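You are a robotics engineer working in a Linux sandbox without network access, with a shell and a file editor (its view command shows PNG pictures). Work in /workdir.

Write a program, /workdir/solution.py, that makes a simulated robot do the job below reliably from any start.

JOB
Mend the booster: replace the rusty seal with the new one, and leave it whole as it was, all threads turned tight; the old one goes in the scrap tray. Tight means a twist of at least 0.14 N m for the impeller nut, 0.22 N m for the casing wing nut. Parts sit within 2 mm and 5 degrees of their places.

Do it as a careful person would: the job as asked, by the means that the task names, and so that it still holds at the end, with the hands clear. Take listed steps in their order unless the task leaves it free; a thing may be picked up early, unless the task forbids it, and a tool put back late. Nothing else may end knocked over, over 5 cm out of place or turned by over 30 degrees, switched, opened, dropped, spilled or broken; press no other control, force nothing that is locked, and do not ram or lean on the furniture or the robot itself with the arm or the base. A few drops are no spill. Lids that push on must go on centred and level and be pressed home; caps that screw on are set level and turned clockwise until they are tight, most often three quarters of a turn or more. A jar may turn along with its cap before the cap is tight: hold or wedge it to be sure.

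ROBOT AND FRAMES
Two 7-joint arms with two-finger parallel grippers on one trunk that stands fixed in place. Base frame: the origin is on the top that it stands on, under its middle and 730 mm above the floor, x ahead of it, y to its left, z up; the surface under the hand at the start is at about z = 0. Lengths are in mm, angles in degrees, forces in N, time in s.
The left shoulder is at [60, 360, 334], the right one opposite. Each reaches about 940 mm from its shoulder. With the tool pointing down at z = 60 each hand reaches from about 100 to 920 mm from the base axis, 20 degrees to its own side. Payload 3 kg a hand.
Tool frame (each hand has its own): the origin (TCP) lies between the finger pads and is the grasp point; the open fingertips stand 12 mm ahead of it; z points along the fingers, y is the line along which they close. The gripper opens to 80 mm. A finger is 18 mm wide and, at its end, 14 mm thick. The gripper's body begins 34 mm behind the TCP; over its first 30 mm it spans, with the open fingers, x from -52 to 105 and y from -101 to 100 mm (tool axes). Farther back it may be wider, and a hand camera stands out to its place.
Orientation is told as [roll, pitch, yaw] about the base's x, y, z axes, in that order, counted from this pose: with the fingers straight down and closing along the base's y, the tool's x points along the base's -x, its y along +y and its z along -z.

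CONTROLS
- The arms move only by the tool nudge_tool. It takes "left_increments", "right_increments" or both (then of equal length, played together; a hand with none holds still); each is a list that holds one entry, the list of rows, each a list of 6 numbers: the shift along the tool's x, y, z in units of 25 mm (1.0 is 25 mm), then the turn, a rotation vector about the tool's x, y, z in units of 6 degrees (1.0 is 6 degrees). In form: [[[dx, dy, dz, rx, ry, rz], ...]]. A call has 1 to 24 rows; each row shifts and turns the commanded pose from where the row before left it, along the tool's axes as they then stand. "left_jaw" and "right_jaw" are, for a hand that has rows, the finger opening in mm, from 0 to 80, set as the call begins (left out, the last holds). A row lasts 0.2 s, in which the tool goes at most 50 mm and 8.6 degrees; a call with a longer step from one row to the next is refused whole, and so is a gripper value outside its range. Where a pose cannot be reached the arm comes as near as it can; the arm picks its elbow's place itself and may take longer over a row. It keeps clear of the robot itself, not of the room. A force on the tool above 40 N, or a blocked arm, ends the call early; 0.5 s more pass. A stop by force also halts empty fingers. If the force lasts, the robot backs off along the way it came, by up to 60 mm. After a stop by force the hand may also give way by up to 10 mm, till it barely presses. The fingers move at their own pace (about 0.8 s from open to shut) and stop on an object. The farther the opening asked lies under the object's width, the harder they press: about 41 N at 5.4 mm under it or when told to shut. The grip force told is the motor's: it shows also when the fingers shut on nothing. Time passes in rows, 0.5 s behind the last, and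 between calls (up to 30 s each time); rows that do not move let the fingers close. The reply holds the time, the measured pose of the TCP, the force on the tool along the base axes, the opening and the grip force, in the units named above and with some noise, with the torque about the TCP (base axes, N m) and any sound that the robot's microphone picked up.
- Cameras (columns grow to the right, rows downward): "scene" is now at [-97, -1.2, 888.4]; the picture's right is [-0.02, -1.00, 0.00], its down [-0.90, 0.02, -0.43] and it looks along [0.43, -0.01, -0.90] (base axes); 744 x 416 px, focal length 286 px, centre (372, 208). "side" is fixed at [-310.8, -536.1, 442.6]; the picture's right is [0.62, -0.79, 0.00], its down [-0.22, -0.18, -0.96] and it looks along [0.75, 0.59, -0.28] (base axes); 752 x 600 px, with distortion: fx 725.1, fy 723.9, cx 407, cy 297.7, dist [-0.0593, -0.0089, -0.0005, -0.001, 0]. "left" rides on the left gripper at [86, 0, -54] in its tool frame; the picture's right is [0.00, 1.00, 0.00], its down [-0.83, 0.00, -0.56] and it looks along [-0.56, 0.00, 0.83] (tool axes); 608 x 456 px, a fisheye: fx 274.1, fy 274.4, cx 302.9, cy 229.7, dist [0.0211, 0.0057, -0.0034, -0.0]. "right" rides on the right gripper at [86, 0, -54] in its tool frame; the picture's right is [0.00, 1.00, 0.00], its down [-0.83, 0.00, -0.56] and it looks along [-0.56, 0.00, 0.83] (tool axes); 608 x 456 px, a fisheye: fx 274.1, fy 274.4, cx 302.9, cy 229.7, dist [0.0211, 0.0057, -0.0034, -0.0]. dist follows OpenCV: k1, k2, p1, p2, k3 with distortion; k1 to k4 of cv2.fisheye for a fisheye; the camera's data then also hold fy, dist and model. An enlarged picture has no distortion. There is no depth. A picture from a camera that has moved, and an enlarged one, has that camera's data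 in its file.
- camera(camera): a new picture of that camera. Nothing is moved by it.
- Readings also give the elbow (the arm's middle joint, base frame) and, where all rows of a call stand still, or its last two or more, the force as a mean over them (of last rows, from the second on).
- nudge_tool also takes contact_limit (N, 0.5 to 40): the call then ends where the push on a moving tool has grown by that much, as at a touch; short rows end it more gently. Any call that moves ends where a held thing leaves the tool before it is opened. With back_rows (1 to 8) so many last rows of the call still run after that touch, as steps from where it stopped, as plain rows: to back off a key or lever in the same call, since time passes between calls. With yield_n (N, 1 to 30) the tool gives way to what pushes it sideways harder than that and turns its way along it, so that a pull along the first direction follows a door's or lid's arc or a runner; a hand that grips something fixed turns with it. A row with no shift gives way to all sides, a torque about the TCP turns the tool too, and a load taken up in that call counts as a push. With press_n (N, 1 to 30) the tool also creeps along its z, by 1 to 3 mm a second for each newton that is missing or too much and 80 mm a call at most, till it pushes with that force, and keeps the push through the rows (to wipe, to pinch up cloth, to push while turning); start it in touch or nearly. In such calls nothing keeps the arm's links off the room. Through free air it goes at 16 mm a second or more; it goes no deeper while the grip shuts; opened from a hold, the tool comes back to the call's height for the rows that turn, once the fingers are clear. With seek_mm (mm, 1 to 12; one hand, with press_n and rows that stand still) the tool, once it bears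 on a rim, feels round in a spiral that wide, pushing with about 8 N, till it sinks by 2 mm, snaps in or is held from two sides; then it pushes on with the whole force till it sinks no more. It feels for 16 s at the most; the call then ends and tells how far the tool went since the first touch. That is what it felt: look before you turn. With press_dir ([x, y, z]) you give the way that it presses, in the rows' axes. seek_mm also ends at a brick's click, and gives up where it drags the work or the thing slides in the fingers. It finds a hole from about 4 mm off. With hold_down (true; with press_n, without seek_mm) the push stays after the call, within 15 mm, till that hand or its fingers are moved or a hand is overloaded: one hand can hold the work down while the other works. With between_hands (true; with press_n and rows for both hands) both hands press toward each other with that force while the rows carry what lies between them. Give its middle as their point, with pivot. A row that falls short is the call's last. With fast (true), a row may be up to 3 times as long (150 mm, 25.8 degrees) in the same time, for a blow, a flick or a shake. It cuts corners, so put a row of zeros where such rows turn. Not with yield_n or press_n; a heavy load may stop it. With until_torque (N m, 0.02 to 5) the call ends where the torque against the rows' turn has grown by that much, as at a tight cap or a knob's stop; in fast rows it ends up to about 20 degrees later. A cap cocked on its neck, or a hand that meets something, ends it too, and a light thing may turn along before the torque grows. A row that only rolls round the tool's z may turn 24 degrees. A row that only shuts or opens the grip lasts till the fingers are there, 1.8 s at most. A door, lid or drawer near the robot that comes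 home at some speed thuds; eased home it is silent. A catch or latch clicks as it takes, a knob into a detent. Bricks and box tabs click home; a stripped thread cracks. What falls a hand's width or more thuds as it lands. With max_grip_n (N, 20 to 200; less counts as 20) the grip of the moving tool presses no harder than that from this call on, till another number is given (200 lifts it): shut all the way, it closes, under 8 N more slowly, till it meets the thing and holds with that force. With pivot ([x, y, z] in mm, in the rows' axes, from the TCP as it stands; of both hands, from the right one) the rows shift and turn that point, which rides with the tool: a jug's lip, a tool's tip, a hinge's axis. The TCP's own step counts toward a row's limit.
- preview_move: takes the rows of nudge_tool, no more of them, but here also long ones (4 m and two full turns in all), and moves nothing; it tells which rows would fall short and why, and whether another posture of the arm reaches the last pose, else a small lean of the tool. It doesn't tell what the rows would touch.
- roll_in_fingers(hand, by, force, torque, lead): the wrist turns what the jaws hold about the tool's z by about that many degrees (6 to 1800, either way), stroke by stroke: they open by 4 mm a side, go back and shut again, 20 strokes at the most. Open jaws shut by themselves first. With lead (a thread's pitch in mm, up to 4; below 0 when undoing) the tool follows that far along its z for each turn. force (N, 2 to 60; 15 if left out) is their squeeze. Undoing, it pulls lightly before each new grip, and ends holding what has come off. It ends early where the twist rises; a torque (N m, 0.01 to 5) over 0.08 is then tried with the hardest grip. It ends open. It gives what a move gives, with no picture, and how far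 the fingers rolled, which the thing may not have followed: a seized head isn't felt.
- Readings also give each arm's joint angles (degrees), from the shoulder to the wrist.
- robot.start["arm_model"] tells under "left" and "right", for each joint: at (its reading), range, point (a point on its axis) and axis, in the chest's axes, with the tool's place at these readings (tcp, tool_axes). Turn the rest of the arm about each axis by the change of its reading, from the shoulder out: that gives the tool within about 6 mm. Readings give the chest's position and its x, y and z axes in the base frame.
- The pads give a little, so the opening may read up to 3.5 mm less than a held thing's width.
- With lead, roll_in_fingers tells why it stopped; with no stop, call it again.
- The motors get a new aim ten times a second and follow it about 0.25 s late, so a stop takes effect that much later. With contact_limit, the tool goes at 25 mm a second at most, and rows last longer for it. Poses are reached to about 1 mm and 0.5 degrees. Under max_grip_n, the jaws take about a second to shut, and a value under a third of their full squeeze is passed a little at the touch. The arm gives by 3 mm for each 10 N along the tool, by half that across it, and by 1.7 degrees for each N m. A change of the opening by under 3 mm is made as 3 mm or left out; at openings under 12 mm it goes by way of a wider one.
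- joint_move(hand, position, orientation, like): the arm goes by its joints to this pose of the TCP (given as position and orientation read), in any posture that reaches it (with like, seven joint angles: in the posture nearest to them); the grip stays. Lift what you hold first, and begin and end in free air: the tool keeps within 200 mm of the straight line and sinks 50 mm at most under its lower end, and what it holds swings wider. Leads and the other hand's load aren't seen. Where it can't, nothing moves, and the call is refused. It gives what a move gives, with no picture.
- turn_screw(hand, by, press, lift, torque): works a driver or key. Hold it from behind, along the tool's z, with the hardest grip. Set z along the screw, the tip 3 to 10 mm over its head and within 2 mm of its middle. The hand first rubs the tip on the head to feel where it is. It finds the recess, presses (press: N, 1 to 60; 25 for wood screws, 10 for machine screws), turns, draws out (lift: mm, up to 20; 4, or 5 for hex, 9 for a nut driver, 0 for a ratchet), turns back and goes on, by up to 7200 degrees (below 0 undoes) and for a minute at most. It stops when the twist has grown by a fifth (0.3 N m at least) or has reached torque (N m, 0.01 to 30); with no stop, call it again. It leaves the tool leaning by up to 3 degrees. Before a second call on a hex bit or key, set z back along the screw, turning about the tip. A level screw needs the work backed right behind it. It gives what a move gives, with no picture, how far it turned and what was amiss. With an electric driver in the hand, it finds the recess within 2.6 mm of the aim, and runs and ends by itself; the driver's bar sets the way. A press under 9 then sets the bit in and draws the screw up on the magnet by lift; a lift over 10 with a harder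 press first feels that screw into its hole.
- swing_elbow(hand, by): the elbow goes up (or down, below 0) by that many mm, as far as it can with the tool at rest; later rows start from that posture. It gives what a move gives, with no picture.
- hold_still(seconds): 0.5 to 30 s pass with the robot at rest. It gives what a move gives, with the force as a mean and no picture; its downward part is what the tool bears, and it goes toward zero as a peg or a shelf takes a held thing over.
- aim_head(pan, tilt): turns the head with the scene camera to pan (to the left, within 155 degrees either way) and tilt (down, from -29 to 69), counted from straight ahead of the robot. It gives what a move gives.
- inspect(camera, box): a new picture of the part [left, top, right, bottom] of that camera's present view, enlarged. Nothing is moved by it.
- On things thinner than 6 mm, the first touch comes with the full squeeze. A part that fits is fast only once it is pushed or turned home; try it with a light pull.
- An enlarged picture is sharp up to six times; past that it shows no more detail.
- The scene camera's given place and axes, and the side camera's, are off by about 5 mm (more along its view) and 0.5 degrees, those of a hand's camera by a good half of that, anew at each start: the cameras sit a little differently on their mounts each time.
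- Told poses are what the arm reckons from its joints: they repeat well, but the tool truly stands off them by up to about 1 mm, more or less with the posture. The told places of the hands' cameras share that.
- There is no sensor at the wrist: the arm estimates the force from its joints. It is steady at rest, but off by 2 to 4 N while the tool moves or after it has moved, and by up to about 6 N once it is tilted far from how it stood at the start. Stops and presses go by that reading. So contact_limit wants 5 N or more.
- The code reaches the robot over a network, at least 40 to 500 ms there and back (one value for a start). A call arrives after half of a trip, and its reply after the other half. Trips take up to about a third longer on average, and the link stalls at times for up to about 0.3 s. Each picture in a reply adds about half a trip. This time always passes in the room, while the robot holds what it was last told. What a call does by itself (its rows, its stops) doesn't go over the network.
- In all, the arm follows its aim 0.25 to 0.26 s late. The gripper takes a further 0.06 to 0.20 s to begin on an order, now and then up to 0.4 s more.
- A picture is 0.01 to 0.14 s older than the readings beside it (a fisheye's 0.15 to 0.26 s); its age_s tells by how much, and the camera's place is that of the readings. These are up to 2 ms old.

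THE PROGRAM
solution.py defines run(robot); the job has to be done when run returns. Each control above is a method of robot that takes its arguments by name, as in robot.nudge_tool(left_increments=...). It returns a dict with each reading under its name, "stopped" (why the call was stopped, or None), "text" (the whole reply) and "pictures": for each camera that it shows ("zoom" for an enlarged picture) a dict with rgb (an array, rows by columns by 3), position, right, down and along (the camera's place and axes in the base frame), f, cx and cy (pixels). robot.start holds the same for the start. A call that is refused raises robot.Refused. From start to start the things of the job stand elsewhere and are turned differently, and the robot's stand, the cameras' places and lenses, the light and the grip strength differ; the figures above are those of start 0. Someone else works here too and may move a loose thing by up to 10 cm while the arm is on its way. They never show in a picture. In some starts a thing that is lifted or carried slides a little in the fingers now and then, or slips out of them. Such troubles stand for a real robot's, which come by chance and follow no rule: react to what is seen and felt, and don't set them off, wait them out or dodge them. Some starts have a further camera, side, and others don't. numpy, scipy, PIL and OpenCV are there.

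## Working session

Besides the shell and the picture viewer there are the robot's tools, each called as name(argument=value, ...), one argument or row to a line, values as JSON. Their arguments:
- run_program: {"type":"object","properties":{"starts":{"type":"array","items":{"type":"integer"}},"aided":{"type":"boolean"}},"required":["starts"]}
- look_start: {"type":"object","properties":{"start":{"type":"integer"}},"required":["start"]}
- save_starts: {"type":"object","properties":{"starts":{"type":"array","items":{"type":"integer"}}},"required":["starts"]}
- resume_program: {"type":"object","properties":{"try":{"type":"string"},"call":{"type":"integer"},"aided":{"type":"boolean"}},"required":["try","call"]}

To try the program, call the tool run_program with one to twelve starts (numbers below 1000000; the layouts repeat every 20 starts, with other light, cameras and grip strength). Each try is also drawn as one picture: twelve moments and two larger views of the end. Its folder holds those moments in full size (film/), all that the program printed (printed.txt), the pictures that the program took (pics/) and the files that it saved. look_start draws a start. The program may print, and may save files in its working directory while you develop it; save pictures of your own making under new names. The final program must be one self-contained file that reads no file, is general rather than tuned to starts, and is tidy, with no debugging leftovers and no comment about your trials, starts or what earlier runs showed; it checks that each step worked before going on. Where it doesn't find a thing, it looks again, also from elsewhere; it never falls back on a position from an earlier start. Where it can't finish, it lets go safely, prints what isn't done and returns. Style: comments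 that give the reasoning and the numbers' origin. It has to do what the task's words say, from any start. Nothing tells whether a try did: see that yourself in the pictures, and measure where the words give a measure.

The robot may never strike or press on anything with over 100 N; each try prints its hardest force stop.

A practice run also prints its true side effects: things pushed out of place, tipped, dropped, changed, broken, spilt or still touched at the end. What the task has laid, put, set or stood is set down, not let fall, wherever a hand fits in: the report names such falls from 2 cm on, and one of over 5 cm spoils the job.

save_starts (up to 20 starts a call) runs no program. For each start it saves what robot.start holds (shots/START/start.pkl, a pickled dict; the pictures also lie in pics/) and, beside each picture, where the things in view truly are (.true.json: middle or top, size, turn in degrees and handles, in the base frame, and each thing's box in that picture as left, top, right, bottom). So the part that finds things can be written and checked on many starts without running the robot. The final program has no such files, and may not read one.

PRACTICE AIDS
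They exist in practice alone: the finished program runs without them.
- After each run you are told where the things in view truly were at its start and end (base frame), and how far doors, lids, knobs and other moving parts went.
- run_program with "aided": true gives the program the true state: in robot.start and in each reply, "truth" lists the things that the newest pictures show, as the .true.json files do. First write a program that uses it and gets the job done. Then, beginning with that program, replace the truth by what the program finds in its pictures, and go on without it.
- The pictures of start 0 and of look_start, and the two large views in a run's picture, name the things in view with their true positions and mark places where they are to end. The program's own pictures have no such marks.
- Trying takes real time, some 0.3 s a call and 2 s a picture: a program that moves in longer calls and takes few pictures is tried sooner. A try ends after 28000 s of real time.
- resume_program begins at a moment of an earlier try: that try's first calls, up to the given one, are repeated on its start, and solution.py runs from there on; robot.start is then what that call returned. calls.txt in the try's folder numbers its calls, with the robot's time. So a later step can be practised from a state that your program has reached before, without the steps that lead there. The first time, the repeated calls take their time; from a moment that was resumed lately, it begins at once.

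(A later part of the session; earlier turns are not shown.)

```bash
cd /workdir && cat src/80_job.py
```

```text
# ------------------------------------------------------------------ the job

PUSH = 28.0  # a push fit takes up to 25 N; the robot stops at 40
GIVE = 0.3  # mm that the arm yields along the tool for each N
LOWEST = 102.0  # for the TCP over the shaft: below it the camera's bracket meets a stud
TURNS = 5.5  # that a nut runs freely; both threads have about six
DOUBT = 0.21  # N m: the twist's reading scatters by 0.07, and this is three times that
SHUT = (4, 0, 0)  # a twirl's wait for the fingers: 0.8 s


class Job(Hand):
    """The work on the pump."""

    # -- getting to know the bench

    def survey(self):
        """With both arms out of the way, the head camera shows roughly where everything is."""
        left, bench = Arm(self.robot, 'left'), self.bench
        left.go(pose(left.aim, max(left.aim[2], 400), 0), pose((480, 440), 540, 0))
        self.arm.go(pose(self.arm.aim, max(self.arm.aim[2], 400), 0), pose((520, -400), 480, 0), jaw=80)
        self.robot.aim_head(pan=0, tilt=64)
        head = View(self.robot.camera(camera='scene')['pictures']['scene'])
        head.learn_wood()
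        bench.pump, bench.leaflet, bench.tray = spot_pump(head)[1], spot_leaflet(head)[1], spot_tray(head)[1]

    def measure_pump(self):
        """Views all round the pump give its place and the hand camera's mounting error together."""
        bench, views = self.bench, []
        self.arm.go(pose(bench.pump, 400, 45), pose(bench.pump, 260, 90), rest=1)
        self.camera.learn_wood()
        view = self.camera.look(bench.pump[:3] + [0, 0, 135], 100)
        starts = [upright(bench.pump, 0, yaw) for yaw in range(-12, 13, 3)]
        rough = search(view, closed_pump(), starts, grid(35, 1), 1.0)[0][1]
        for shift, z, yaw in (((0, 0), 178, 90), ((0, 0), 178, 0), ((0, 0), 178, 180),
                              ((0, 55), 190, 90), ((-45, -15), 215, 90), ((45, -15), 215, 90)):
            if not self.arm.go(pose(rough[:2] + shift, z, yaw), rest=1):
                raise Trouble(f'the arm was stopped over the pump ({self.arm.stop})')
            views.append(self.camera.look(rough[:3] + [0, 0, 137], 85))
        self.camera.error, pump, shares = calibrate(views, closed_pump(), rough)
        if np.median(shares) < SEEN:
            raise Trouble("the pump couldn't be measured")
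        # The head camera's error shifts all that it saw alike.
        for where in (bench.leaflet, bench.tray):
            where[:2] += pump[:2] - bench.pump[:2]
        bench.pump = pump
        for part in STACK + [OLD_SEAL]:
            part.where = self.seat(part)

    def seat(self, part):
        pump = self.bench.pump
        return upright(pump[:3] + spin(pump[3]) @ [0, part.side, 0], part.seat, pump[3])

    def work_yaw(self, part):
        """The studs must pass beside the hand's body; with the casing, the camera must see both lugs."""
        return self.bench.pump[3] + (0 if part is CASING else 90)

    def on_pump(self, part):
        """Look whether a part is on its shaft or stud, and note its height and yaw there."""
        seat = self.seat(part)
        above = pose(seat, max(SHAFT_TOP, part.seat + part.height) + 32, self.work_yaw(part))
        if gap(self.arm.aim, seat) < 3 and self.arm.aim[2] > above[2] - 8:
            self.arm.go(above, rest=1, jaw=part.jaw)
        else:
            self.travel(above, jaw=part.jaw)
        view = self.camera.look(seat[:3] + [0, 0, part.height], part.radius + 22)
        lifts = np.outer(np.arange(-2, STUD_TOP - part.seat, 0.5), [0, 0, 1])
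        where, share = fit(view, part, seat, lifts, 0.5, 180 if part.pitch else 0)
        if share < 0.45:  # less than on the bench, as the shaft hides some of it
            return False
        # The picture tells heights to about a millimetre; the finer check is by touch.
        part.where = upright(seat, where[2] if where[2] > part.seat + 2.5 else part.seat, where[3])
        return True

    def is_seated(self, part):
        return self.on_pump(part) and part.where[2] == part.seat

    # -- nuts

    def grip_nut(self, nut, offset):
        """Grip a nut on its thread, with the wrist about `offset` degrees from the middle of its range."""
        yaw = self.arm.middle_yaw(nut.where) + offset
        target = pose(nut.where, nut.where[2] + nut.grip, yaw + wrap(nut.where[3] - yaw, nut.period))
        self.arm.go(backed(target, 30))
        if not self.grasp(nut, target):
            raise Mishap(f"the {nut.name} couldn't be gripped")

    def stroke(self, nut, turn, **options):
        """Shut the fingers and turn, following the thread."""
        wait = [SHUT] if self.arm.opening > nut.width + 4 else []
        return self.arm.twirl(*wait, (math.ceil(abs(turn) / 23), turn, nut.pitch * turn / 360), (1, 0, 0),
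                              jaw=0, **options)

    def regrip(self, nut, foot, turn):
        """Open, and roll the hand back round a nut whose foot is at that height."""
        arm = self.arm
        target = pose(self.seat(nut), max(foot, nut.seat) + nut.grip, arm.aim[3])
        lift = 5 if nut.side else 0  # for the fingers' shanks to pass over the casing's inlet
        shift = arm.rows([target + [0, 0, lift, 0, 0]])
        arm.aim, arm.aim_axes = target + [0, 0, lift, 0, 0], tool_axes(target[3])
        if not arm.twirl((3, 0, 0), (math.ceil(abs(turn) / 23), turn, 0), (2, 0, -lift),
                         jaw=nut.jaw, lead_in=shift):
            self.release(upright(target, foot))
            raise Mishap(f'the fingers were stopped at the {nut.name}')
        arm.trim(0.6)

    def is_fast(self):
        """A light pull. The arm gives some 3 mm for 10 N, so on a threaded nut the hand stays behind."""
        before = self.arm.position[2]
        self.arm.twirl((2, 0, 3.5), (1, 0, 0))
        return self.arm.position[2] - before < 2.2

    def unscrew(self, nut):
        """Half a turn brings wings and flats back as they stood, so that is the length of a stroke."""
        foot, end = nut.where[2], self.arm.middle_yaw(nut.where) + 90
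        self.grip_nut(nut, -30)
        for _ in range(24):
            turn = end - self.arm.aim[3]
            self.stroke(nut, turn)
            foot += 0.85 * nut.pitch * turn / 360  # the nut lags in the fingers
            if foot > nut.seat + 3.8 * nut.pitch and not self.is_fast():
                return
            self.regrip(nut, foot, -180)
        self.release(self.seat(nut))
        raise Trouble(f"the {nut.name} doesn't come off")

    def start_thread(self, nut):
        """Set the held nut on its thread and turn it till it takes. Returns how far it has turned."""
        arm = self.arm
        turn = arm.middle_yaw(self.seat(nut)) - 90 - arm.aim[3]
        for _ in range(3):
            self.lower(nut.seat + 3 * nut.pitch, 6)
            self.stroke(nut, turn)
            if self.is_fast():
                return -turn
            arm.twirl((math.ceil(-turn / 23), -turn, 0))
        raise Mishap(f"the {nut.name} doesn't take its thread")

    def drive(self, nut, free, twist):
        """Turn the held nut down, fast for the `free` degrees and then in steps, till that twist is felt.

        The robot's own torque stop is set off by a fast stroke's noise, so it serves only as a guard.
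        """
        arm, foot = self.arm, self.carried()[2]
        end = arm.middle_yaw(self.seat(nut)) - 90
        for _ in range(150):
            if arm.aim[3] < end + 2:
                self.regrip(nut, foot, 180)
            before = arm.aim[3]
            self.stroke(nut, -min(max(free, 8), before - end), until_torque=0.7)
            free -= before - arm.aim[3]
            foot -= nut.pitch * (before - arm.aim[3]) / 360
            # The impeller nut's flats force the fingers apart at about 0.45 N m, and then turn no more.
            if arm.twist > twist or arm.opening > nut.width + 1.2:
                break
        else:
            self.release(self.seat(nut))
            raise Trouble(f"the {nut.name} doesn't get tight")
        self.release(self.seat(nut))
        if not self.is_seated(nut):
            raise Mishap(f'the {nut.name} binds before it is down')

    def tighten(self, nut):
        if not self.is_seated(nut):
            raise Trouble(f"the {nut.name} isn't on its seat")
        self.grip_nut(nut, 40)
        self.drive(nut, 0, nut.tight + DOUBT)

    # -- taking apart

    def take_off(self, part):
        """Take a part that `on_pump` has just seen off its shaft or stud."""
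        if part.pitch:
            self.unscrew(part)
            return
        if not self.grasp(part, pose(part.where, part.where[2] + part.grip, self.arm.aim[3])):
            raise Mishap(f"the {part.name} couldn't be gripped")
        if not self.move(self.arm.raised(STUD_TOP + 3 - self.carried()[2]), step=4):
            self.release(self.carried())
            raise Mishap(f"the {part.name} doesn't come off")

    def remove(self, part):
        """Get a part off the pump and standing on the bench."""
        if part.home is None:
            self.reserve(part)
        if self.on_pump(part):
            self.take_off(part)
            self.rise()
            self.slide()
            self.park()
        else:
            self.find(part)

    def scrap(self, part):
        """Stand the old seal on the tray's floor, 4 over the bench, and see that it is there."""
        if self.held is None and self.on_pump(part):
            self.take_off(part)
        elif self.held is None:
            self.take(part)
        self.find_tray()
        self.slide()
        tray = self.bench.tray
        spots = [tray[:3] + spin(tray[3]) @ shift + [0, 0, 4] for shift in sorted(grid(17, 8), key=np.linalg.norm)]
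        target = self.choose((self.bring(spot, yaw) for spot in spots for yaw in self.yaws(spot)), part.jaw)
        if target is None:
            raise Trouble('the hand has no room at the scrap tray')
        self.set_down(upright(target[:3] + spin(target[3]) @ self.hold[:3], 4), target[3])
        self.find_tray()
        inside = spin(-self.bench.tray[3]) @ (part.where[:3] - self.bench.tray[:3])
        if (np.abs(inside[:2]) > [40, 30]).any():
            raise Mishap('the scrap tray was moved')

    # -- putting together

    def present(self, part):
        """Fetch a part and hold it squarely, 3 over the studs' tips."""
        over = upright(self.seat(part), STUD_TOP + 3, self.bench.pump[3])
        self.take(part)
        yaw = self.work_yaw(part)
        if part is CASING:  # it has to face as it did
            yaw = self.yaws(over, over[3] - self.hold[3], 360)[0]
        elif part.pitch:  # for a long first stroke
            yaw = self.arm.middle_yaw(over) + 140
        self.travel(self.bring(over + [0, 0, 5, 0, 0, 0], yaw))
        where, share, slide = self.slide()
        if share < 0.45 or slide > 1.3:
            raise Mishap(f'the {part.name} has slid in the fingers')
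        self.arm.settle(self.bring(over, yaw))

    def lower(self, depth, force):
        """Slide the held part down to that height of its foot. Returns how far short it stops."""
        self.move(self.arm.raised(depth - self.carried()[2] - GIVE * force), step=1.5, contact_limit=force)
        return self.carried()[2] - depth

    def press_home(self, part, force):
        """Push on a part's top with the fingertips. Returns how far over its seat it then stands."""
        arm = self.arm
        above = pose(self.seat(part), *arm.aim[2:4])
        arm.go(above, rest=2, jaw=16)  # the shaft is 12 thick
        touch = part.seat + part.height + FINGERTIP
        arm.go(pose(above, touch - GIVE * force, above[3]), step=1.5, rest=2, contact_limit=force + 3)
        short = arm.position[2] - touch
        arm.go(above, step=10)
        arm.rebase()
        return short

    def push_on(self, part):
        """Slide the held part down its shaft or studs, and press it home if it is a tight fit."""
        depth = max(part.seat, LOWEST + GIVE * PUSH - part.grip)
        short = self.lower(depth, 7)
        if short > 1 and self.carried()[2] < SHAFT_TOP - 3:  # else it stands on the shaft's tip
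            short = self.lower(depth, PUSH)
        if short > 2:
            raise Mishap(f"the {part.name} doesn't go on")
        short = self.carried()[2] - part.seat
        self.release(self.carried())
        for force in (PUSH, PUSH + 6):
            if short > 0.9:
                short = self.press_home(part, force)
        if short > 1.5 or not self.is_seated(part):  # of the 2 mm allowed, 0.5 is left to the measurement
            raise Mishap(f"the {part.name} doesn't go home")

    def install(self, part):
        if part.where[2] > 50 and self.on_pump(part):  # left askew by the last try
            self.remove(part)
        self.present(part)
        if not part.pitch:
            self.push_on(part)
            return
        turned = self.start_thread(part)
        # One wing nut alone would tilt the casing, so the first is only run up snug for now.
        self.drive(part, 360 * TURNS - turned, DOUBT if part is RIGHT_NUT else part.tight + DOUBT)

    # -- the whole

    def persist(self, step, part):
        """Do a step; after a mishap set down what is in the hand and begin it again."""
        for _ in range(5):
            try:
                if self.held and self.held.home is not None:
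                    self.move(self.arm.raised(max(STUD_TOP + 3 - self.carried()[2], 0)), step=4)
                    self.park()
                step(part)
                return
            except Mishap as mishap:
                print(f'Trying again: {mishap}.')
                last = mishap
        raise Trouble(last)

    def plan(self):
        steps = [('find', self.find, NEW_SEAL)]
        steps += [('take off', self.remove, part) for part in STACK]
        steps += [('scrap', self.scrap, OLD_SEAL)]
        steps += [('put on', self.install, part) for part in [NEW_SEAL] + STACK[::-1]]
        return steps + [('tighten', self.tighten, nut) for nut in (RIGHT_NUT, LEFT_NUT)]

    def withdraw(self):
        """Set down whatever is still held, and lift the hand clear."""
        try:
            if self.held and self.held.home is not None:
                self.park()
        except Trouble as trouble:
            print(f'Not set aside: {trouble}.')
        if self.held:
            self.move(self.arm.raised(-self.carried()[2]), step=3, contact_limit=8)
            self.release(self.carried())
        self.arm.go(aloft(self.arm.aim), pose(aloft(self.arm.aim), 330, self.arm.aim[3]))


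def mend(job):
    steps = job.plan()
    try:
        job.survey()
        job.measure_pump()
        NEW_SEAL.where = upright(job.bench.pump)
        while steps:
            job.persist(*steps[0][1:])
            steps.pop(0)
        print('The booster is mended.')
    except Trouble as trouble:
        print(f'Stopped: {trouble}. Not done: ' + ', '.join(f'{verb} the {part.name}' for verb, _, part in steps))
    job.withdraw()


def run(robot):
    mend(Job(robot))
```

```bash
cd /workdir && cat src/30_vision.py
```

```text
# ------------------------------------------------------------------ pictures

BENCH = np.array([330.0, 0.0, 0.0])  # middle of the area that both arms can work in


class View:
    """A picture with its camera.

    `error` is the camera's shift and turn in its own axes, `wood` the bench's tint in that camera.
    """

    def __init__(self, picture, error=np.zeros(6), wood=None):
        self.picture, self.wood = picture, wood
        self.rgb = np.asarray(picture['rgb'], np.float32)
        self.tensors, self.paints = {}, {}
        self.correct(error)

    def correct(self, error):
        told = np.array([self.picture[key] for key in ('right', 'down', 'along')], float).T
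        self.place = np.array(self.picture['position'], float) + told @ error[:3]
        self.axes = told @ Rotation.from_rotvec(error[3:], degrees=True).as_matrix()

    def project(self, points):
        x, y, z = np.moveaxis((np.asarray(points, float) - self.place) @ self.axes, -1, 0)
        lens = self.picture
        if lens.get('model') == 'fisheye':
            off = np.maximum(np.hypot(x, y), 1e-9)
            angle = np.arctan2(off, z)
            scale = angle * np.polyval([*lens['dist'][::-1], 1.0], angle ** 2) / off
        else:
            scale = 1 / np.maximum(z, 1e-3)
        return np.stack([lens['cx'] + lens['f'] * x * scale,
                         lens['cy'] + lens.get('fy', lens['f']) * y * scale], -1)

    def scale(self, point):
        """Pixels per mm at a point."""
        ends = self.project([point, point + self.axes[:, 0]])
        return float(np.linalg.norm(ends[1] - ends[0]))

    def edges(self, blur):
        """Colour structure tensor, scaled so that a step of n grey levels gives n squared."""
        blur = round(max(blur, 0.8), 1)
        if blur not in self.tensors:
            soft = cv2.GaussianBlur(self.rgb, (0, 0), blur)
            gain = math.sqrt(2 * math.pi * (blur ** 2 + 1)) / 8  # Sobel's weights add up to 8
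            dx, dy = (cv2.Sobel(soft, cv2.CV_32F, i, 1 - i) * gain for i in (1, 0))
            self.tensors[blur] = np.dstack([(dx * dx).mean(2), (dx * dy).mean(2), (dy * dy).mean(2)])
        return self.tensors[blur]

    def contrast(self, pixels, normals, blur):
        """Edge strength across and along the given normals."""
        xx, xy, yy = np.moveaxis(sample(self.edges(blur), pixels), -1, 0)
        nx, ny = normals[..., 0], normals[..., 1]
        across = np.maximum(xx * nx * nx + 2 * xy * nx * ny + yy * ny * ny, 0)
        return np.sqrt(across), np.sqrt(np.maximum(xx + yy - across, 0))

    def tints(self):
        """log(R/B), log(R/G) and log brightness: shade changes only the last."""
        logs = np.log(cv2.GaussianBlur(self.rgb, (0, 0), 0.7) + 8)
        return np.dstack([logs[..., 0] - logs[..., 2], logs[..., 0] - logs[..., 1], logs.mean(2)])

    def learn_wood(self):
        """Take the wood's tint from a wide view, in which most of the bench is bare."""
        pixels = self.project(BENCH + grid(330, 10))
        pixels = pixels[((pixels > 0) & (pixels < self.rgb.shape[1::-1])).all(1)]
        tints = sample(self.tints(), pixels[None])[0]
        self.wood = np.median(tints[tints[:, 0] > np.percentile(tints[:, 0], 40)], axis=0)

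    def paint(self, colour):
        """A map from 0 to 1 of one colour, judged against the wood so that the cast drops out."""
        if not self.paints:
            warm, ruddy, light = np.moveaxis(self.tints() - self.wood, -1, 0)

            def ramp(values, start, end):
                return np.clip((values - start) / (end - start), 0, 1)

            # Against wood, log(R/B) is -1.4 on the pump, -0.35 on grey and white and +0.6 on brass;
            # log(R/G) is +0.9 on the tray.
            blue, red = ramp(warm, -0.7, -1.1), ramp(ruddy, 0.35, 0.65)
            grey = ramp(warm, -0.1, -0.25) * (1 - blue)
            brass = ramp(warm, 0.2, 0.45) * (1 - red)
            self.paints = {'blue': blue, 'red': red, 'grey': grey, 'brass': brass,
                           'white': grey * ramp(light, 0.1, 0.35),
                           'wood': (1 - blue) * (1 - red) * (1 - grey) * (1 - brass)}
        return self.paints[colour]

    def outline(self, strokes):
        """Middles and normals in the picture of short 3-D strokes [..., 2, 3]."""
        ends = self.project(strokes)
        run = ends[..., 1, :] - ends[..., 0, :]
        run /= np.maximum(np.linalg.norm(run, axis=-1, keepdims=True), 1e-9)
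        return ends.mean(-2), run[..., ::-1] * [1, -1]


def sample(image, pixels):
    pixels = np.clip(pixels, -9, 9999).astype(np.float32)
    return cv2.remap(image, pixels[..., 0], pixels[..., 1], cv2.INTER_LINEAR)


def circle(radius, z, centre=(0.0, 0.0), count=None, arc=(0, 360)):
    """A level circle, or an arc of it, as short strokes."""
    count = count or int(min(16 + 2 * radius, 56) * (arc[1] - arc[0]) / 360)
    angles = np.radians(arc[0] + (np.arange(count)[:, None] + [0.45, 0.55]) * (arc[1] - arc[0]) / count)
    return np.stack([centre[0] + radius * np.cos(angles), centre[1] + radius * np.sin(angles),
                     np.full(angles.shape, float(z))], -1)


def line(start, end, count):
    shares = (np.arange(count)[:, None, None] + np.array([0.45, 0.55])[:, None]) / count
    return np.array(start, float) + shares * (np.array(end, float) - start)


def polygon(corners, count):
    return np.concatenate([line(corners[i - 1], corner, count) for i, corner in enumerate(corners)])


def rectangle(half_x, half_y, z, count):
    return polygon([(half_x, half_y, z), (-half_x, half_y, z), (-half_x, -half_y, z),
                    (half_x, -half_y, z)], count)


def attitude(where):
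    """Axes of a part at [x, y, z, yaw, tilt about base x, tilt about base y]."""
    return Rotation.from_rotvec([where[4], where[5], 0.0], degrees=True).as_matrix() @ spin(where[3])


def placed(strokes, where):
    return strokes @ attitude(where).T + where[:3]


def match(view, strokes, reach, blur=1.0):
    """For each stroke the nearest edge within `reach` pixels: its place, normal and weight."""
    middles, normals = view.outline(strokes)
    steps = np.arange(-reach - 0.5, reach + 0.6, 0.5)
    pixels = middles[:, None] + steps[:, None] * normals[:, None]
    across, along = view.contrast(pixels, normals[:, None], blur)
    before, here, after = across[:, :-2], across[:, 1:-1], across[:, 2:]
    # An edge peaks across the stroke and runs within 27 degrees of it; under 5 levels it is grain.
    peak = (here >= before) & (here > after) & (here > 5) & (here > 2 * along[:, 1:-1])
    merit = peak * here / (here + 15) * np.exp(-0.5 * (steps[1:-1] / reach) ** 2)
    rows, best = np.arange(len(merit)), merit.argmax(1)
    a, b, c = before[rows, best], here[rows, best], after[rows, best]
    shift = steps[1:-1][best] + 0.25 * (a - c) / np.minimum(a - 2 * b + c, -1e-6) * peak[rows, best]
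    return middles + shift[:, None] * normals, normals, peak[rows, best] * b / (b + 15)


def misfit(view, strokes, matched):
    found, normals, weights = matched
    return weights * ((view.project(strokes.mean(1)) - found) * normals).sum(1)


def refine(view, strokes, where, freedom):
    """Pull an outline onto the picture's edges.

    Each row of `freedom` is a change of `where` that is to be expected. Returns the pose and the
    share of the outline that lies on an edge.
    """
    freedom = np.atleast_2d(np.array(freedom, float))
    amounts = np.zeros(len(freedom))
    scale = view.scale(where[:3])
    for reach in (1.2, 0.8, 0.5, 0.35):  # mm
        matched = match(view, placed(strokes, where + amounts @ freedom), max(reach * scale, 1.5))
        amounts = least_squares(
            lambda a: np.append(misfit(view, placed(strokes, where + a @ freedom), matched), 0.5 * a),
            amounts, loss='soft_l1', f_scale=0.5, max_nfev=12).x
    where = where + amounts @ freedom
    weights = match(view, placed(strokes, where), max(0.3 * scale, 1.0))[2]
    return where, float((weights > 0).mean())


def search(view, strokes, starts, shifts, blur):
    """Score the outline at each start pose, moved by each shift. Returns (score, pose), best first."""
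    ranked = []
    for where in starts:
        base = placed(strokes, where)
        normals = view.outline(base)[1]
        scores = []
        for part in np.array_split(shifts, 1 + len(shifts) // 4000):
            pixels = view.project(base.mean(1) + part[:, None])
            across, along = view.contrast(pixels, normals, blur * view.scale(where[:3]))
            scores.append((across / (across + 20) - 0.7 * along / (along + 20)).mean(1))
        scores = np.concatenate(scores)
        best = scores.argmax()
        ranked.append((float(scores[best]), where + np.append(shifts[best], [0, 0, 0])))
    return sorted(ranked, key=lambda entry: -entry[0])


def probe(view, patches, yaws, places):
    """Coarse search by colour. `patches` holds (strokes, colour map) pairs that should agree.

    Returns the product of the patches' mean values at the best place, and that pose.
    """
    best = (-1.0, None)
    for yaw in yaws:
        scores = np.ones(len(places))
        for strokes, image in patches:
            points = strokes.mean(1) @ spin(yaw).T
            scores *= np.concatenate([sample(image, view.project(points + part[:, None])).mean(1)
                                      for part in np.array_split(places, 1 + len(places) // 8000)])
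        if scores.max() > best[0]:
            best = (float(scores.max()), np.array([*places[scores.argmax()], yaw, 0, 0]))
    return best


def grid(reach, step):
    """Level shifts that fill a disc."""
    ticks = np.arange(-math.floor(reach / step), math.floor(reach / step) + 1) * step
    x, y = np.meshgrid(ticks, ticks)
    return np.stack([x, y, 0 * x], -1)[np.hypot(x, y) <= reach]


def calibrate(views, strokes, where):
    """The hand camera's mounting error and a fixed part's pose, from views all round that part."""
    def unpack(values):
        for view in views:
            view.correct(values[:6])
        return where + [values[6], values[7], 0, values[8], 0, 0]

    expected = np.array([3, 3, 5, 0.3, 0.3, 0.3, 9, 9, 9])  # the mount's stated tolerance
    values = np.zeros(9)
    for reach in (12.0, 2.0, 0.0, 0.0):
        here = unpack(values)
        matches = []
        for view in views:
            # At first the views disagree by millimetres, so each finds the part on its own.
            own = here
            if reach:
                own = search(view, strokes, [here], grid(reach, 0.5), 0.5)[0][1]
                own = refine(view, strokes, own, np.diag([1, 1, 2, 1, 0, 0])[:4])[0]
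            matches.append(match(view, placed(strokes, own), max(0.4 * view.scale(here[:3]), 1.5)))

        def misfits(trial):
            outline = placed(strokes, unpack(trial))
            return np.concatenate([trial / expected]
                                  + [misfit(v, outline, m) for v, m in zip(views, matches)])

        values = least_squares(misfits, values, loss='soft_l1', f_scale=0.5, max_nfev=25).x
    shares = [(m[2] > 0).mean() for m in matches]
    return values[:6], unpack(values), shares


class HandCamera:
    """The camera on a hand, with what has been learnt about it."""

    def __init__(self, robot, arm):
        self.robot, self.arm = robot, arm
        self.lens = robot.start['pictures'][arm.side]
        self.mount = {key: arm.axes.T @ self.lens[key] for key in ('right', 'down', 'along')}
        self.offset = arm.axes.T @ (self.lens['position'] - arm.position)
        self.error, self.wood = np.zeros(6), None

    def learn_wood(self):
        view = View(self.robot.camera(camera=self.arm.side)['pictures'][self.arm.side])
        view.learn_wood()
        self.wood = view.wood

    def look(self, point, radius):
        """An enlarged picture of what lies within `radius` of a point."""
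        now = {key: self.arm.axes @ axis for key, axis in self.mount.items()}
        now['position'] = self.arm.position + self.arm.axes @ self.offset
        whole = View({**self.lens, **now}, self.error, self.wood)
        return enlarge(self.robot, self.arm.side, whole, point, radius, self.error)


def enlarge(robot, camera, whole, point, radius, error=np.zeros(6)):
    size = np.array(whole.rgb.shape[1::-1], float)
    half = min(whole.picture['f'] * radius / np.linalg.norm(point[:3] - whole.place), size[1] / 2)
    middle = np.clip(whole.project(point[:3]), half, size - half)
    reply = robot.inspect(camera=camera, box=np.append(middle - half, middle + half).tolist())
    return View(reply['pictures']['zoom'], error, whole.wood)
```

```bash
cd /workdir && cat src/40_parts.py src/50_coarse.py src/60_bench.py
```

```text
# ------------------------------------------------------------------ the parts
# An outline is given the camera's bearing, because only the near half of a foot shows.

STUD = 58.0  # from the shaft to each stud, along the pump's y
STUD_TOP, SHAFT_TOP = 135.0, 128.7


def near_arc(radius, z, facing):
    return circle(radius, z, arc=(facing - 60, facing + 60))


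def seal_outline(facing):
    return np.concatenate([circle(13.8, 16), circle(6.4, 15.7), near_arc(14, 0.6, facing)])


def spacer_outline(facing):
    return np.concatenate([circle(10.8, 9), circle(7, 9), circle(6.2, 8.4), near_arc(11, 0.6, facing)])


def impeller_outline(facing):
    return np.concatenate([circle(28.9, 9.6), circle(17.05, 9.6), circle(10, 11.7), circle(5.35, 11.6),
                           near_arc(29, 0.5, facing)])


def hex_outline(facing):
    corners = np.array([spin(angle) @ [10.97, 0, 0] for angle in range(0, 360, 60)])  # 19 across flats
    strokes = [polygon(corners + [0, 0, 13], 6), circle(4.2, 13)]
    for i, corner in enumerate(corners):
        if abs(wrap(60 * i - 30 - facing)) < 61:
            strokes.append(line(corners[i - 1], corner, 5))
    return np.concatenate(strokes)


def wing_outline(facing):
    strokes = [circle(3.4, 8.5), near_arc(8, 0, facing)]
    for turn in (0, 180):
        half = [circle(8, 7.7, arc=(25, 155)), circle(6.8, 9, arc=(25, 155))]
        for side in (-2, 2):
            half += [line((8, side, 14), (13, side, 19), 4), line((13, side, 19), (17, side, 19), 4)]
        strokes.append(np.concatenate(half) @ spin(turn).T)
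    return np.concatenate(strokes)


def casing_top():
    """The inlet pipe's rim and the shoulder of the body."""
    return np.concatenate([circle(14.25, 68.3), circle(18, 68), circle(36.9, 45.15), circle(39.9, 41.75)])


def casing_outline(facing):
    strokes = [casing_top()]
    for side in (-1, 1):
        lug, outward = (0, side * STUD), 90 * side
        strokes += [circle(3.5, 45, lug), circle(9.5, 45, lug, arc=(outward - 110, outward + 110))]
    return np.concatenate(strokes)


def closed_pump():
    """The casing and the hubs of both wing nuts, whichever way their wings stand."""
    hubs = [circle(radius, z, (0, side)) for side in (-STUD, STUD)
            for radius, z in ((3.4, 135.5), (6.8, 136), (8, 134.7))]
    return np.concatenate([casing_top() + [0, 0, 82]] + hubs)


@dataclass(eq=False)
class Part:
    name: str
    outline: Callable
    radius: float  # of its footprint
    height: float
    seat: float  # height of its foot on the pump
    grip: float  # of the TCP over its foot; on the bench the fingertips need 12.4 of that
    width: float  # what the opening reads with it in the fingers
    jaw: float  # the opening with which the fingers pass it
    period: float = 0.0  # the hand's yaw for a grip recurs at this angle; 0 if it is round
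    side: float = 0.0  # of its seat, along the pump's y
    pitch: float = 0.0
    tight: float = 0.0  # the twist asked for
    where: np.ndarray = None  # None while it is in the hand or not yet found
    home: np.ndarray = None  # the hand's pose for setting it aside


def wing_nut(name, side):
    """It is held by the hub, with its wings between the fingers; open, they pass round the wings."""
    return Part(name, wing_outline, radius=19, height=19.5, seat=127, grip=14.5, width=14.7, jaw=39,
                period=180, side=side, pitch=1.0, tight=0.22)


LEFT_NUT, RIGHT_NUT = wing_nut('left wing nut', STUD), wing_nut('right wing nut', -STUD)
CASING = Part('casing', casing_outline, radius=69, height=68, seat=82, grip=62, width=37.6, jaw=54, period=180)
HEX_NUT = Part('impeller nut', hex_outline, radius=11, height=13, seat=119, grip=14.5, width=18.3, jaw=30,
               period=60, pitch=1.25, tight=0.14)
IMPELLER = Part('impeller', impeller_outline, radius=29, height=12, seat=107, grip=14.5, width=57.4, jaw=74)
SPACER = Part('spacer', spacer_outline, radius=11, height=9, seat=98, grip=14, width=21, jaw=34)
# On the shaft a seal can't be gripped lower than 20: the camera's bracket would meet a stud.
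OLD_SEAL = Part('rusty seal', seal_outline, radius=14, height=16, seat=82, grip=20, width=26.8, jaw=42)
NEW_SEAL = Part('new seal', seal_outline, radius=14, height=16, seat=82, grip=15, width=26.8, jaw=42)

STACK = [LEFT_NUT, RIGHT_NUT, CASING, HEX_NUT, IMPELLER, SPACER]  # in the order in which they come off
PARTS = STACK + [OLD_SEAL, NEW_SEAL]


def outline_at(view, part, where):
    return part.outline(bearing(where, view.place) - where[3])


def tint(view, colour, strokes, where):
    return float(sample(view.paint(colour), view.project(placed(strokes, where))).mean())


def fit(view, part, guess, shifts, step, turn):
    """Find an upright part at one of the shifts, `step` apart, and within `turn` degrees of a guess.

    Returns its pose and the share of its outline that lies on edges.
    """
    yaw_step = math.degrees(max(1.5 * step, 1.5) / part.radius)  # the rim moves by 1.5 steps
    turns = math.ceil(min(turn, part.period / 2) / yaw_step)
    ranked = []
    for yaw in guess[3] + yaw_step * np.arange(-turns, turns + 1):
        start = upright(guess, guess[2], yaw)
        ranked += search(view, outline_at(view, part, start), [start], shifts, 0.8 * step)
    best = max(ranked, key=lambda entry: entry[0])[1]
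    # From one view, height and distance can't be told apart, so only one of them is left free.
    leeway = [0.15, 0.15, 2] if shifts[:, 2].any() else [2, 2, 0]
    where, share = refine(view, outline_at(view, part, best), best,
                          np.diag([*leeway, 5 if part.period else 0, 0, 0])[:4])
    if part is CASING:  # only the outlet's brass ring tells its front from its back
        front, back = (tint(view, 'brass', line((x, -10, 44), (x, 10, 44), 6), where) for x in (-58, 58))
        where[3] += 180 if back > front + 0.2 else 0
    if part in (OLD_SEAL, NEW_SEAL):  # they differ only by the rust, whose colour is between red and brass
        rusty = sum(tint(view, colour, circle(11, 16), where) for colour in ('red', 'brass')) > 0.4
        share *= rusty == (part is OLD_SEAL)
    return where, share

# ------------------------------------------------------------------ the big things

def leaflet_rim(margin):
    """The leaflet's face, 420 x 306 mm, leaning back 30 degrees; its origin is the middle of its foot."""
    slope = np.array([0.5, 0.0, 0.866])
    low, high, side = -margin * slope, (306 + margin) * slope, np.array([0, 210.0 + margin, 0])
    return polygon([low - side, low + side, high + side, high - side], 9)


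def spot_pump(view):
    blue = view.paint('blue')
    patches = [(circle(32, 114), blue), (circle(18, 124), blue), (circle(52, 114), 1 - 0.7 * blue)]
    return probe(view, patches, [0], BENCH + grid(380, 5))


def spot_leaflet(view):
    white = view.paint('white')
    patches = [(leaflet_rim(-12), white), (leaflet_rim(-70), white), (leaflet_rim(20), 1 - white)]
    where = probe(view, patches, range(-60, 61, 6), BENCH + grid(380, 15))[1]
    patches = [(leaflet_rim(-4), white), (leaflet_rim(6), 1 - white)]
    return probe(view, patches, where[3] + np.arange(-6, 7), where[:3] + grid(30, 2))


def spot_tray(view, around=BENCH, reach=380):
    red = view.paint('red')
    patches = [(rectangle(50, 40, 15, 6), red), (rectangle(25, 20, 4, 2), red),
               (rectangle(64, 54, 15, 6), 1 - 0.8 * red)]
    where = probe(view, patches, range(0, 180, 30), around + grid(reach, 8))[1]
    return probe(view, patches, range(0, 180, 5), where[:3] + grid(14, 2))


# ------------------------------------------------------------------ keeping clear

def hand_boxes(opening, load=None):
    """The hand as boxes [middle, half size] in tool axes: fingers, shanks, body, camera, wrist, load."""
    half = opening / 2
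    boxes = [[(0, 0, 2), (9.5, half + 14.5, 10.4)], [(0, 0, -21), (11, half + 27, 13)],
             [(0, 0, -67), (52, 101, 33)], [(79, 0, -62), (26, 16, 26)], [(0, 0, -155), (62, 62, 55)]]
    if load:
        boxes.append([(0, 0, load.grip - load.height / 2), (load.radius, load.radius, load.height / 2)])
    return np.array(boxes)


def balls(strokes, radius):
    points = strokes.mean(1)
    return np.column_stack([points, np.full(len(points), radius)])


def moved(cloud, where):
    return np.column_stack([placed(cloud[:, :3], where), cloud[:, 3]])


def motor_cloud():
    """Base plate, motor, terminal box, lugs, studs and shaft, as balls [x, y, z, radius]."""
    cloud = [balls(rectangle(58, 58, 5, 10), 6), balls(line((0, 0, 82), (0, 0, SHAFT_TOP - 6), 6), 6)]
    cloud += [balls(circle(37, z, count=24), 10) for z in (15, 30, 45, 60, 75)]
    cloud += [balls(line((58, -14, z), (58, 14, z), 3), 14) for z in (35, 55)]
    for side in (-STUD, STUD):
        cloud += [balls(line((0, 0.7 * side, 72), (0, 1.1 * side, 72), 3), 11),
                  balls(line((0, side, 80), (0, side, STUD_TOP), 10), 4)]
    return np.concatenate(cloud)


def part_cloud(part):
    if part is CASING:
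        return np.concatenate([balls(circle(31, z, count=20), 10) for z in (10, 35)] + [
            balls(circle(11, 60, count=8), 9), balls(line((0, -65, 37), (0, 65, 37), 10), 11),
            balls(line((-30, 0, 29), (-55, 0, 29), 3), 17)])
    return np.concatenate([balls(circle(part.radius - 4, z, count=12), 4) for z in (4, part.height - 4)])


def leaflet_cloud():
    """Its face and the prop behind; the balls' size covers the head camera's error as well."""
    return np.concatenate([balls(line((x, -210, z), (x, 210, z), 28), 14) for z in range(0, 266, 15)
                           for x in (0.577 * z, 193 - 0.15 * z)])


class Bench:
    """What stands where, and how near the hand would come to it. The robot avoids itself unaided."""

    def __init__(self, shoulder):
        self.shoulder = shoulder
        self.pump = self.tray = self.leaflet = None

    def cloud(self, ignore=None):
        clouds = [moved(motor_cloud(), self.pump), moved(leaflet_cloud(), self.leaflet)]
        clouds += [moved(balls(rectangle(52, 42, z, 10), 6), self.tray) for z in (6, 21)]
        clouds += [moved(part_cloud(part), part.where) for part in PARTS
                   if part.where is not None and part is not ignore]
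        return np.concatenate(clouds)

    def clearance(self, poses, boxes, cloud):
        """The least distance between the hand and anything else over these poses."""
        least = np.inf
        for there in poses:
            axes = tool_axes(*there[3:])
            outside = np.abs(((cloud[:, :3] - there[:3]) @ axes)[:, None] - boxes[:, 0]) - boxes[:, 1]
            distances = np.linalg.norm(np.maximum(outside, 0), axis=2).min(1)
            # The wrist's bend lies 207 behind the TCP and 88 toward the shoulder, 135 to each side.
            for side in (-60, 0, 60):
                bend = there[:3] - 207 * axes[:, 2] + spin(bearing(there, self.shoulder)) @ [88, side, 0]
                distances = np.minimum(distances, np.linalg.norm(cloud[:, :3] - bend, axis=1) - 75)
            least = min(least, (distances - cloud[:, 3]).min())
        return least

    def free_spots(self, part):
        """Places with room for a part, the handiest first."""
        cloud = self.cloud(part)
        # The casing is tall enough to stand in the hand's way, which is 101 long to each side.
        shunned = [self.tray, NEW_SEAL.where] if part is CASING else []
        # Nearer than 330 to its shoulder, the arm has to swing its elbow out.
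        spots = [spot for spot in BENCH + grid(520, 15)
                 if 140 < spot[0] < 620 and abs(spot[1]) < 425 and 330 < gap(spot, self.shoulder) < 760
                 and (np.linalg.norm(cloud[:, :2] - spot[:2], axis=1) - cloud[:, 3]).min() > part.radius + 35
                 and all(where is None or gap(spot, where) > 170 for where in shunned)]
        handy = self.shoulder + [360, 100]
        return sorted(spots, key=lambda spot: gap(spot, self.pump) + 1.5 * gap(spot, handy))
```

```bash
cd /workdir && ls dev runs runs/025* | head -100; cat dev/mk.sh dev/full.py dev/devtools.py dev/spyjob.py dev/sl.sh dev/ed.py
```

```text
dev:
base.py
devtools.py
ed.py
full.py
mk.sh
mont.py
off.py
sl.sh
spyjob.py
t10.py
t11.py
t12.py
t13.py
t9.py

runs:
002_start9
003_start9
004_start9
005_start19
005_start9
006_start9
007_start9
008_start9
009_start9
010_start0
010_start11
010_start12
010_start14
010_start15
010_start16
010_start18
010_start3
010_start4
010_start7
011_start0
011_start4
011_start9
012_start0
012_start13
012_start4
012_start9
013_start0
013_start13
013_start4
013_start9
014_start0
014_start13
014_start15
014_start4
014_start9
015_start15
015_start18
016_start0
016_start13
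016_start15
016_start4
016_start9
017_start0
018_start0
019_start0
020_start0
021_start0
022_start0
023_start0
024_start13
025_start109
025_start133
025_start155
025_start178
025_start21
025_start42
025_start63
025_start84

runs/025_start109:
calls.txt
film
film.png
log.txt
pics
pics.json
printed.txt
solution.py
state_find_new_seal.pkl
state_remove_casing.pkl
state_remove_impeller.pkl
state_remove_impeller_nut.pkl
state_remove_left_wing_nut.pkl
state_remove_right_wing_nut.pkl
state_remove_spacer.pkl
state_scrap_rusty_seal.pkl

runs/025_start133:
calls.txt
film
film.png
log.txt
#!/bin/bash
# mk.sh test.py [state.pkl]
cd /workdir
{ cat src/*.py dev/devtools.py dev/spyjob.py
if [ -n "$2" ]; then python3 - "$2" <<'PY'
import sys,pickle,base64,zlib,numpy as np
s=pickle.load(open(sys.argv[1],'rb'))
s['lens']=dict(s['lens']); s['lens']['rgb']=np.zeros(np.shape(s['lens']['rgb'])[:2]+(3,),np.uint8)
print('STATE = %r'%base64.b64encode(zlib.compress(pickle.dumps(s))).decode())
PY
fi
cat $1; } > solution.py; python3 -m py_compile solution.py && python3 -m pyflakes solution.py 2>/dev/null | head
def run(robot):
    mend(dev_job(robot))


# ---- development only
import builtins, json, pickle
_log = open('log.txt', 'w')
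def log(*a):
    builtins.print(*[np.round(x, 2) if isinstance(x, (np.ndarray, float)) else x for x in a], file=_log, flush=True)
np.set_printoptions(suppress=True, linewidth=200)
def extra(rep):
    return ' | '.join(l for l in rep['text'].split('\n') if not l.startswith(('time_s','left_','right_','chest ','head pan','left joints','right joints','stops so far','stopped in','hardest press')))
class Spy:
    def __init__(s, robot):
        s.r = robot; s.start = robot.start; s.Refused = robot.Refused; s.n = 0; s.truth = {}; s.note(robot.start); s.pics = []
    def note(s, rep):
        seen = {}
        for t in rep.get('truth', []) or []: seen.setdefault(t['name'], []).append(t)
        s.truth.update(seen); s.seen = seen
    def __getattr__(s, name):
        def call(**kw):
            s.n += 1
            rep = getattr(s.r, name)(**kw)
            if rep.get('pictures'):
                s.note(rep)
                log('  #%d %s %s' % (s.n, name, kw.get('camera')))
                s.pics.append({'n': s.n, 'tag': getattr(Spy, 'tag', ''), 'truth': rep.get('truth'), 'cam': kw.get('camera'), 'box': kw.get('box'),
                               'read': {k: v for k, v in rep.items() if k.startswith(('left_', 'right_'))},
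                               'pic': [{k: (np.asarray(v).tolist() if k != 'model' else v) for k, v in p.items() if k != 'rgb'} for p in rep['pictures'].values()][0]})
                json.dump(s.pics, open('pics.json', 'w'))
            elif name == 'preview_move':
                log('  #%d preview' % s.n, rep['text'][:300].replace('\n', ' | '))
            else:
                h = 'left' if 'left_increments' in kw or kw.get('hand') == 'left' else 'right'
                o = {k: v for k, v in kw.items() if 'incr' not in k}
                log('  #%d t%.0f' % (s.n, rep['time_s']), name[:5], h[0], len(kw.get(h + '_increments', [[]])[0]), ' '.join('%s=%s' % (k.replace(h + '_', ''), v) for k, v in o.items()), rep[h + '_position'], rep[h + '_orientation'], 'F', rep[h + '_ft_force'], 'Mz', rep[h + '_moment'][2], 'op', rep[h + '_opening'], 'g', rep[h + '_gripper_force'], 'q', [round(q) for q in rep[h + '_joint angles']], 'el', [round(q) for q in rep[h + '_elbow']], (rep["stopped"] or "")[14:].replace("the force on the tool changed by as much as was asked","TOUCH").replace("the commanded pose","cmd").replace(" (right hand)","")[:150], extra(rep)[:250])
            return rep
        return call


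# dev: log every fit against the truth, and fall back on the truth
TN = {'left wing nut': 'casing wing nut', 'right wing nut': 'casing wing nut', 'casing': 'blue booster casing', 'impeller nut': 'impeller nut',
      'impeller': 'closed pump impeller', 'spacer': 'white seal spacer', 'rusty seal': 'rusty seal', 'new seal': 'new seal'}
SPY = None; CHEAT = False
def true_where(part, near, seen=True):
    ts = (SPY.seen if seen else SPY.truth).get(TN[part.name], [])
    if not ts: return None
    t = min(ts, key=lambda t: gap(t['centre'], near))
    yaw = t["yaw"] + (0 if "wing" in part.name else 90)
    c = np.array(t['centre'], float)
    if part.name == 'casing': c += spin(yaw) @ [11.3, 0, 0]
    return np.array([c[0], c[1], t['foot_top_z'][0], yaw, t.get('tilt', 0), 0])
def note_fit(kind, part, where, share, guess):
    t = true_where(part, guess)
    SPY.pics[-1].update(kind=kind, part=part.name, where=list(map(float, where)), guess=list(map(float, guess)), share=share, true=None if t is None else t.tolist(), error=list(map(float, JOB.camera.error)), wood=None if JOB.camera.wood is None else list(map(float, JOB.camera.wood)))
    json.dump(SPY.pics, open('pics.json', 'w'))
    log('FIT', kind, part.name, where, 'share %.2f' % share, 'guess', np.round(where - guess, 1), 'true', t)
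    return t
_fit = fit
def fit(view, part, guess, shifts, step, turn):
    where, share = _fit(view, part, guess, shifts, step, turn)
    note_fit('pump' if shifts[:, 2].any() else 'fit%d' % round(np.abs(shifts).max()), part, where, share, guess)
    return where, share
_persist = Job.persist
def persist(self, step, part):
    log('STEP', step.__name__, part.name, SPY.n); save_state(self, 'state_%s_%s.pkl' % (step.__name__, part.name.replace(' ', '_')))
    return _persist(self, step, part)
Job.persist = persist
def print(*a):
    builtins.print(*a); log('PRINT', *a)
_slide = Hand.slide
def slide(self):
    r = _slide(self)
    note_fit('held', self.held, r[0], r[1], self.carried()); log('SLIDE', r[2])
    return r
Hand.slide = slide
_is_bare = Hand.is_bare
def is_bare(self, spot, radius):
    r = _is_bare(self, spot, radius); SPY.pics[-1].update(kind='bare', where=list(map(float, spot)), radius=radius); json.dump(SPY.pics, open('pics.json', 'w')); log('BARE', spot, r); return r
Hand.is_bare = is_bare
def dev_job(robot):
    global SPY, JOB
    SPY = Spy(robot); JOB = Job(SPY); return JOB
def save_state(job, name='state.pkl'):
    pickle.dump(dict(error=job.camera.error, wood=job.camera.wood, lens=dict(job.camera.lens, rgb=np.zeros(np.shape(job.camera.lens['rgb'])[:2] + (0,), np.uint8)), mount=job.camera.mount, offset=job.camera.offset, pump=job.bench.pump, tray=job.bench.tray, leaflet=job.bench.leaflet,
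                     parts=[(p.where, p.home) for p in PARTS], aim=job.arm.aim, n=SPY.n, held=PARTS.index(job.held) if job.held else None, hold=job.hold), open(name, 'wb'))
def load_job(robot):
    global SPY, JOB
    import base64, zlib
    s = pickle.loads(zlib.decompress(base64.b64decode(STATE)))
    SPY = Spy(robot)
    SPY.start = dict(robot.start, arm_model={'right': {'point': [[60, -360, 0]]}, 'left': {'point': [[60, 360, 0]]}}, pictures={'right': s['lens']})
    JOB = job = Job(SPY)
    c = job.camera; c.error, c.wood, c.mount, c.offset = s['error'], s['wood'], s['mount'], s['offset']
    b = job.bench; b.pump, b.tray, b.leaflet = s['pump'], s['tray'], s['leaflet']
    for p, (w, h) in zip(PARTS, s['parts']): p.where, p.home = w, h
    if s.get('held') is not None: job.held, job.hold = PARTS[s['held']], s['hold']
    for k, v in s.get('more', {}).items(): setattr(job, k, v)
    job.arm.aim = s['aim'].copy(); job.arm.rebase()
    return job
#!/bin/bash
# short log: drop joints, orientation, previews
sed -E 's/ q \[[^]]*\] el \[[^]]*\]//; s/nudge r //; s/contact_limit/cl/; s/; cmd now lies on the row.s line, as far along as the tool got//' "$1" | grep -v -e 'inspect' -e 'every row is in reach' | cut -c1-${2:-170}
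J='/workdir/src/80_job.py';H='/workdir/src/70_hand.py';P='/workdir/src/40_parts.py';A='/workdir/src/20_arm.py';V='/workdir/src/30_vision.py';B='/workdir/src/60_bench.py';C='/workdir/src/50_coarse.py'
def sub(f,a,b):
    s=open(f).read();assert s.count(a)==1,(f,a,s.count(a));open(f,'w').write(s.replace(a,b))
def cut(f,a,b,new):
    s=open(f).read();i=s.index(a);j=s.index(b,i) if b else len(s);open(f,'w').write(s[:i]+new+s[j:])
```

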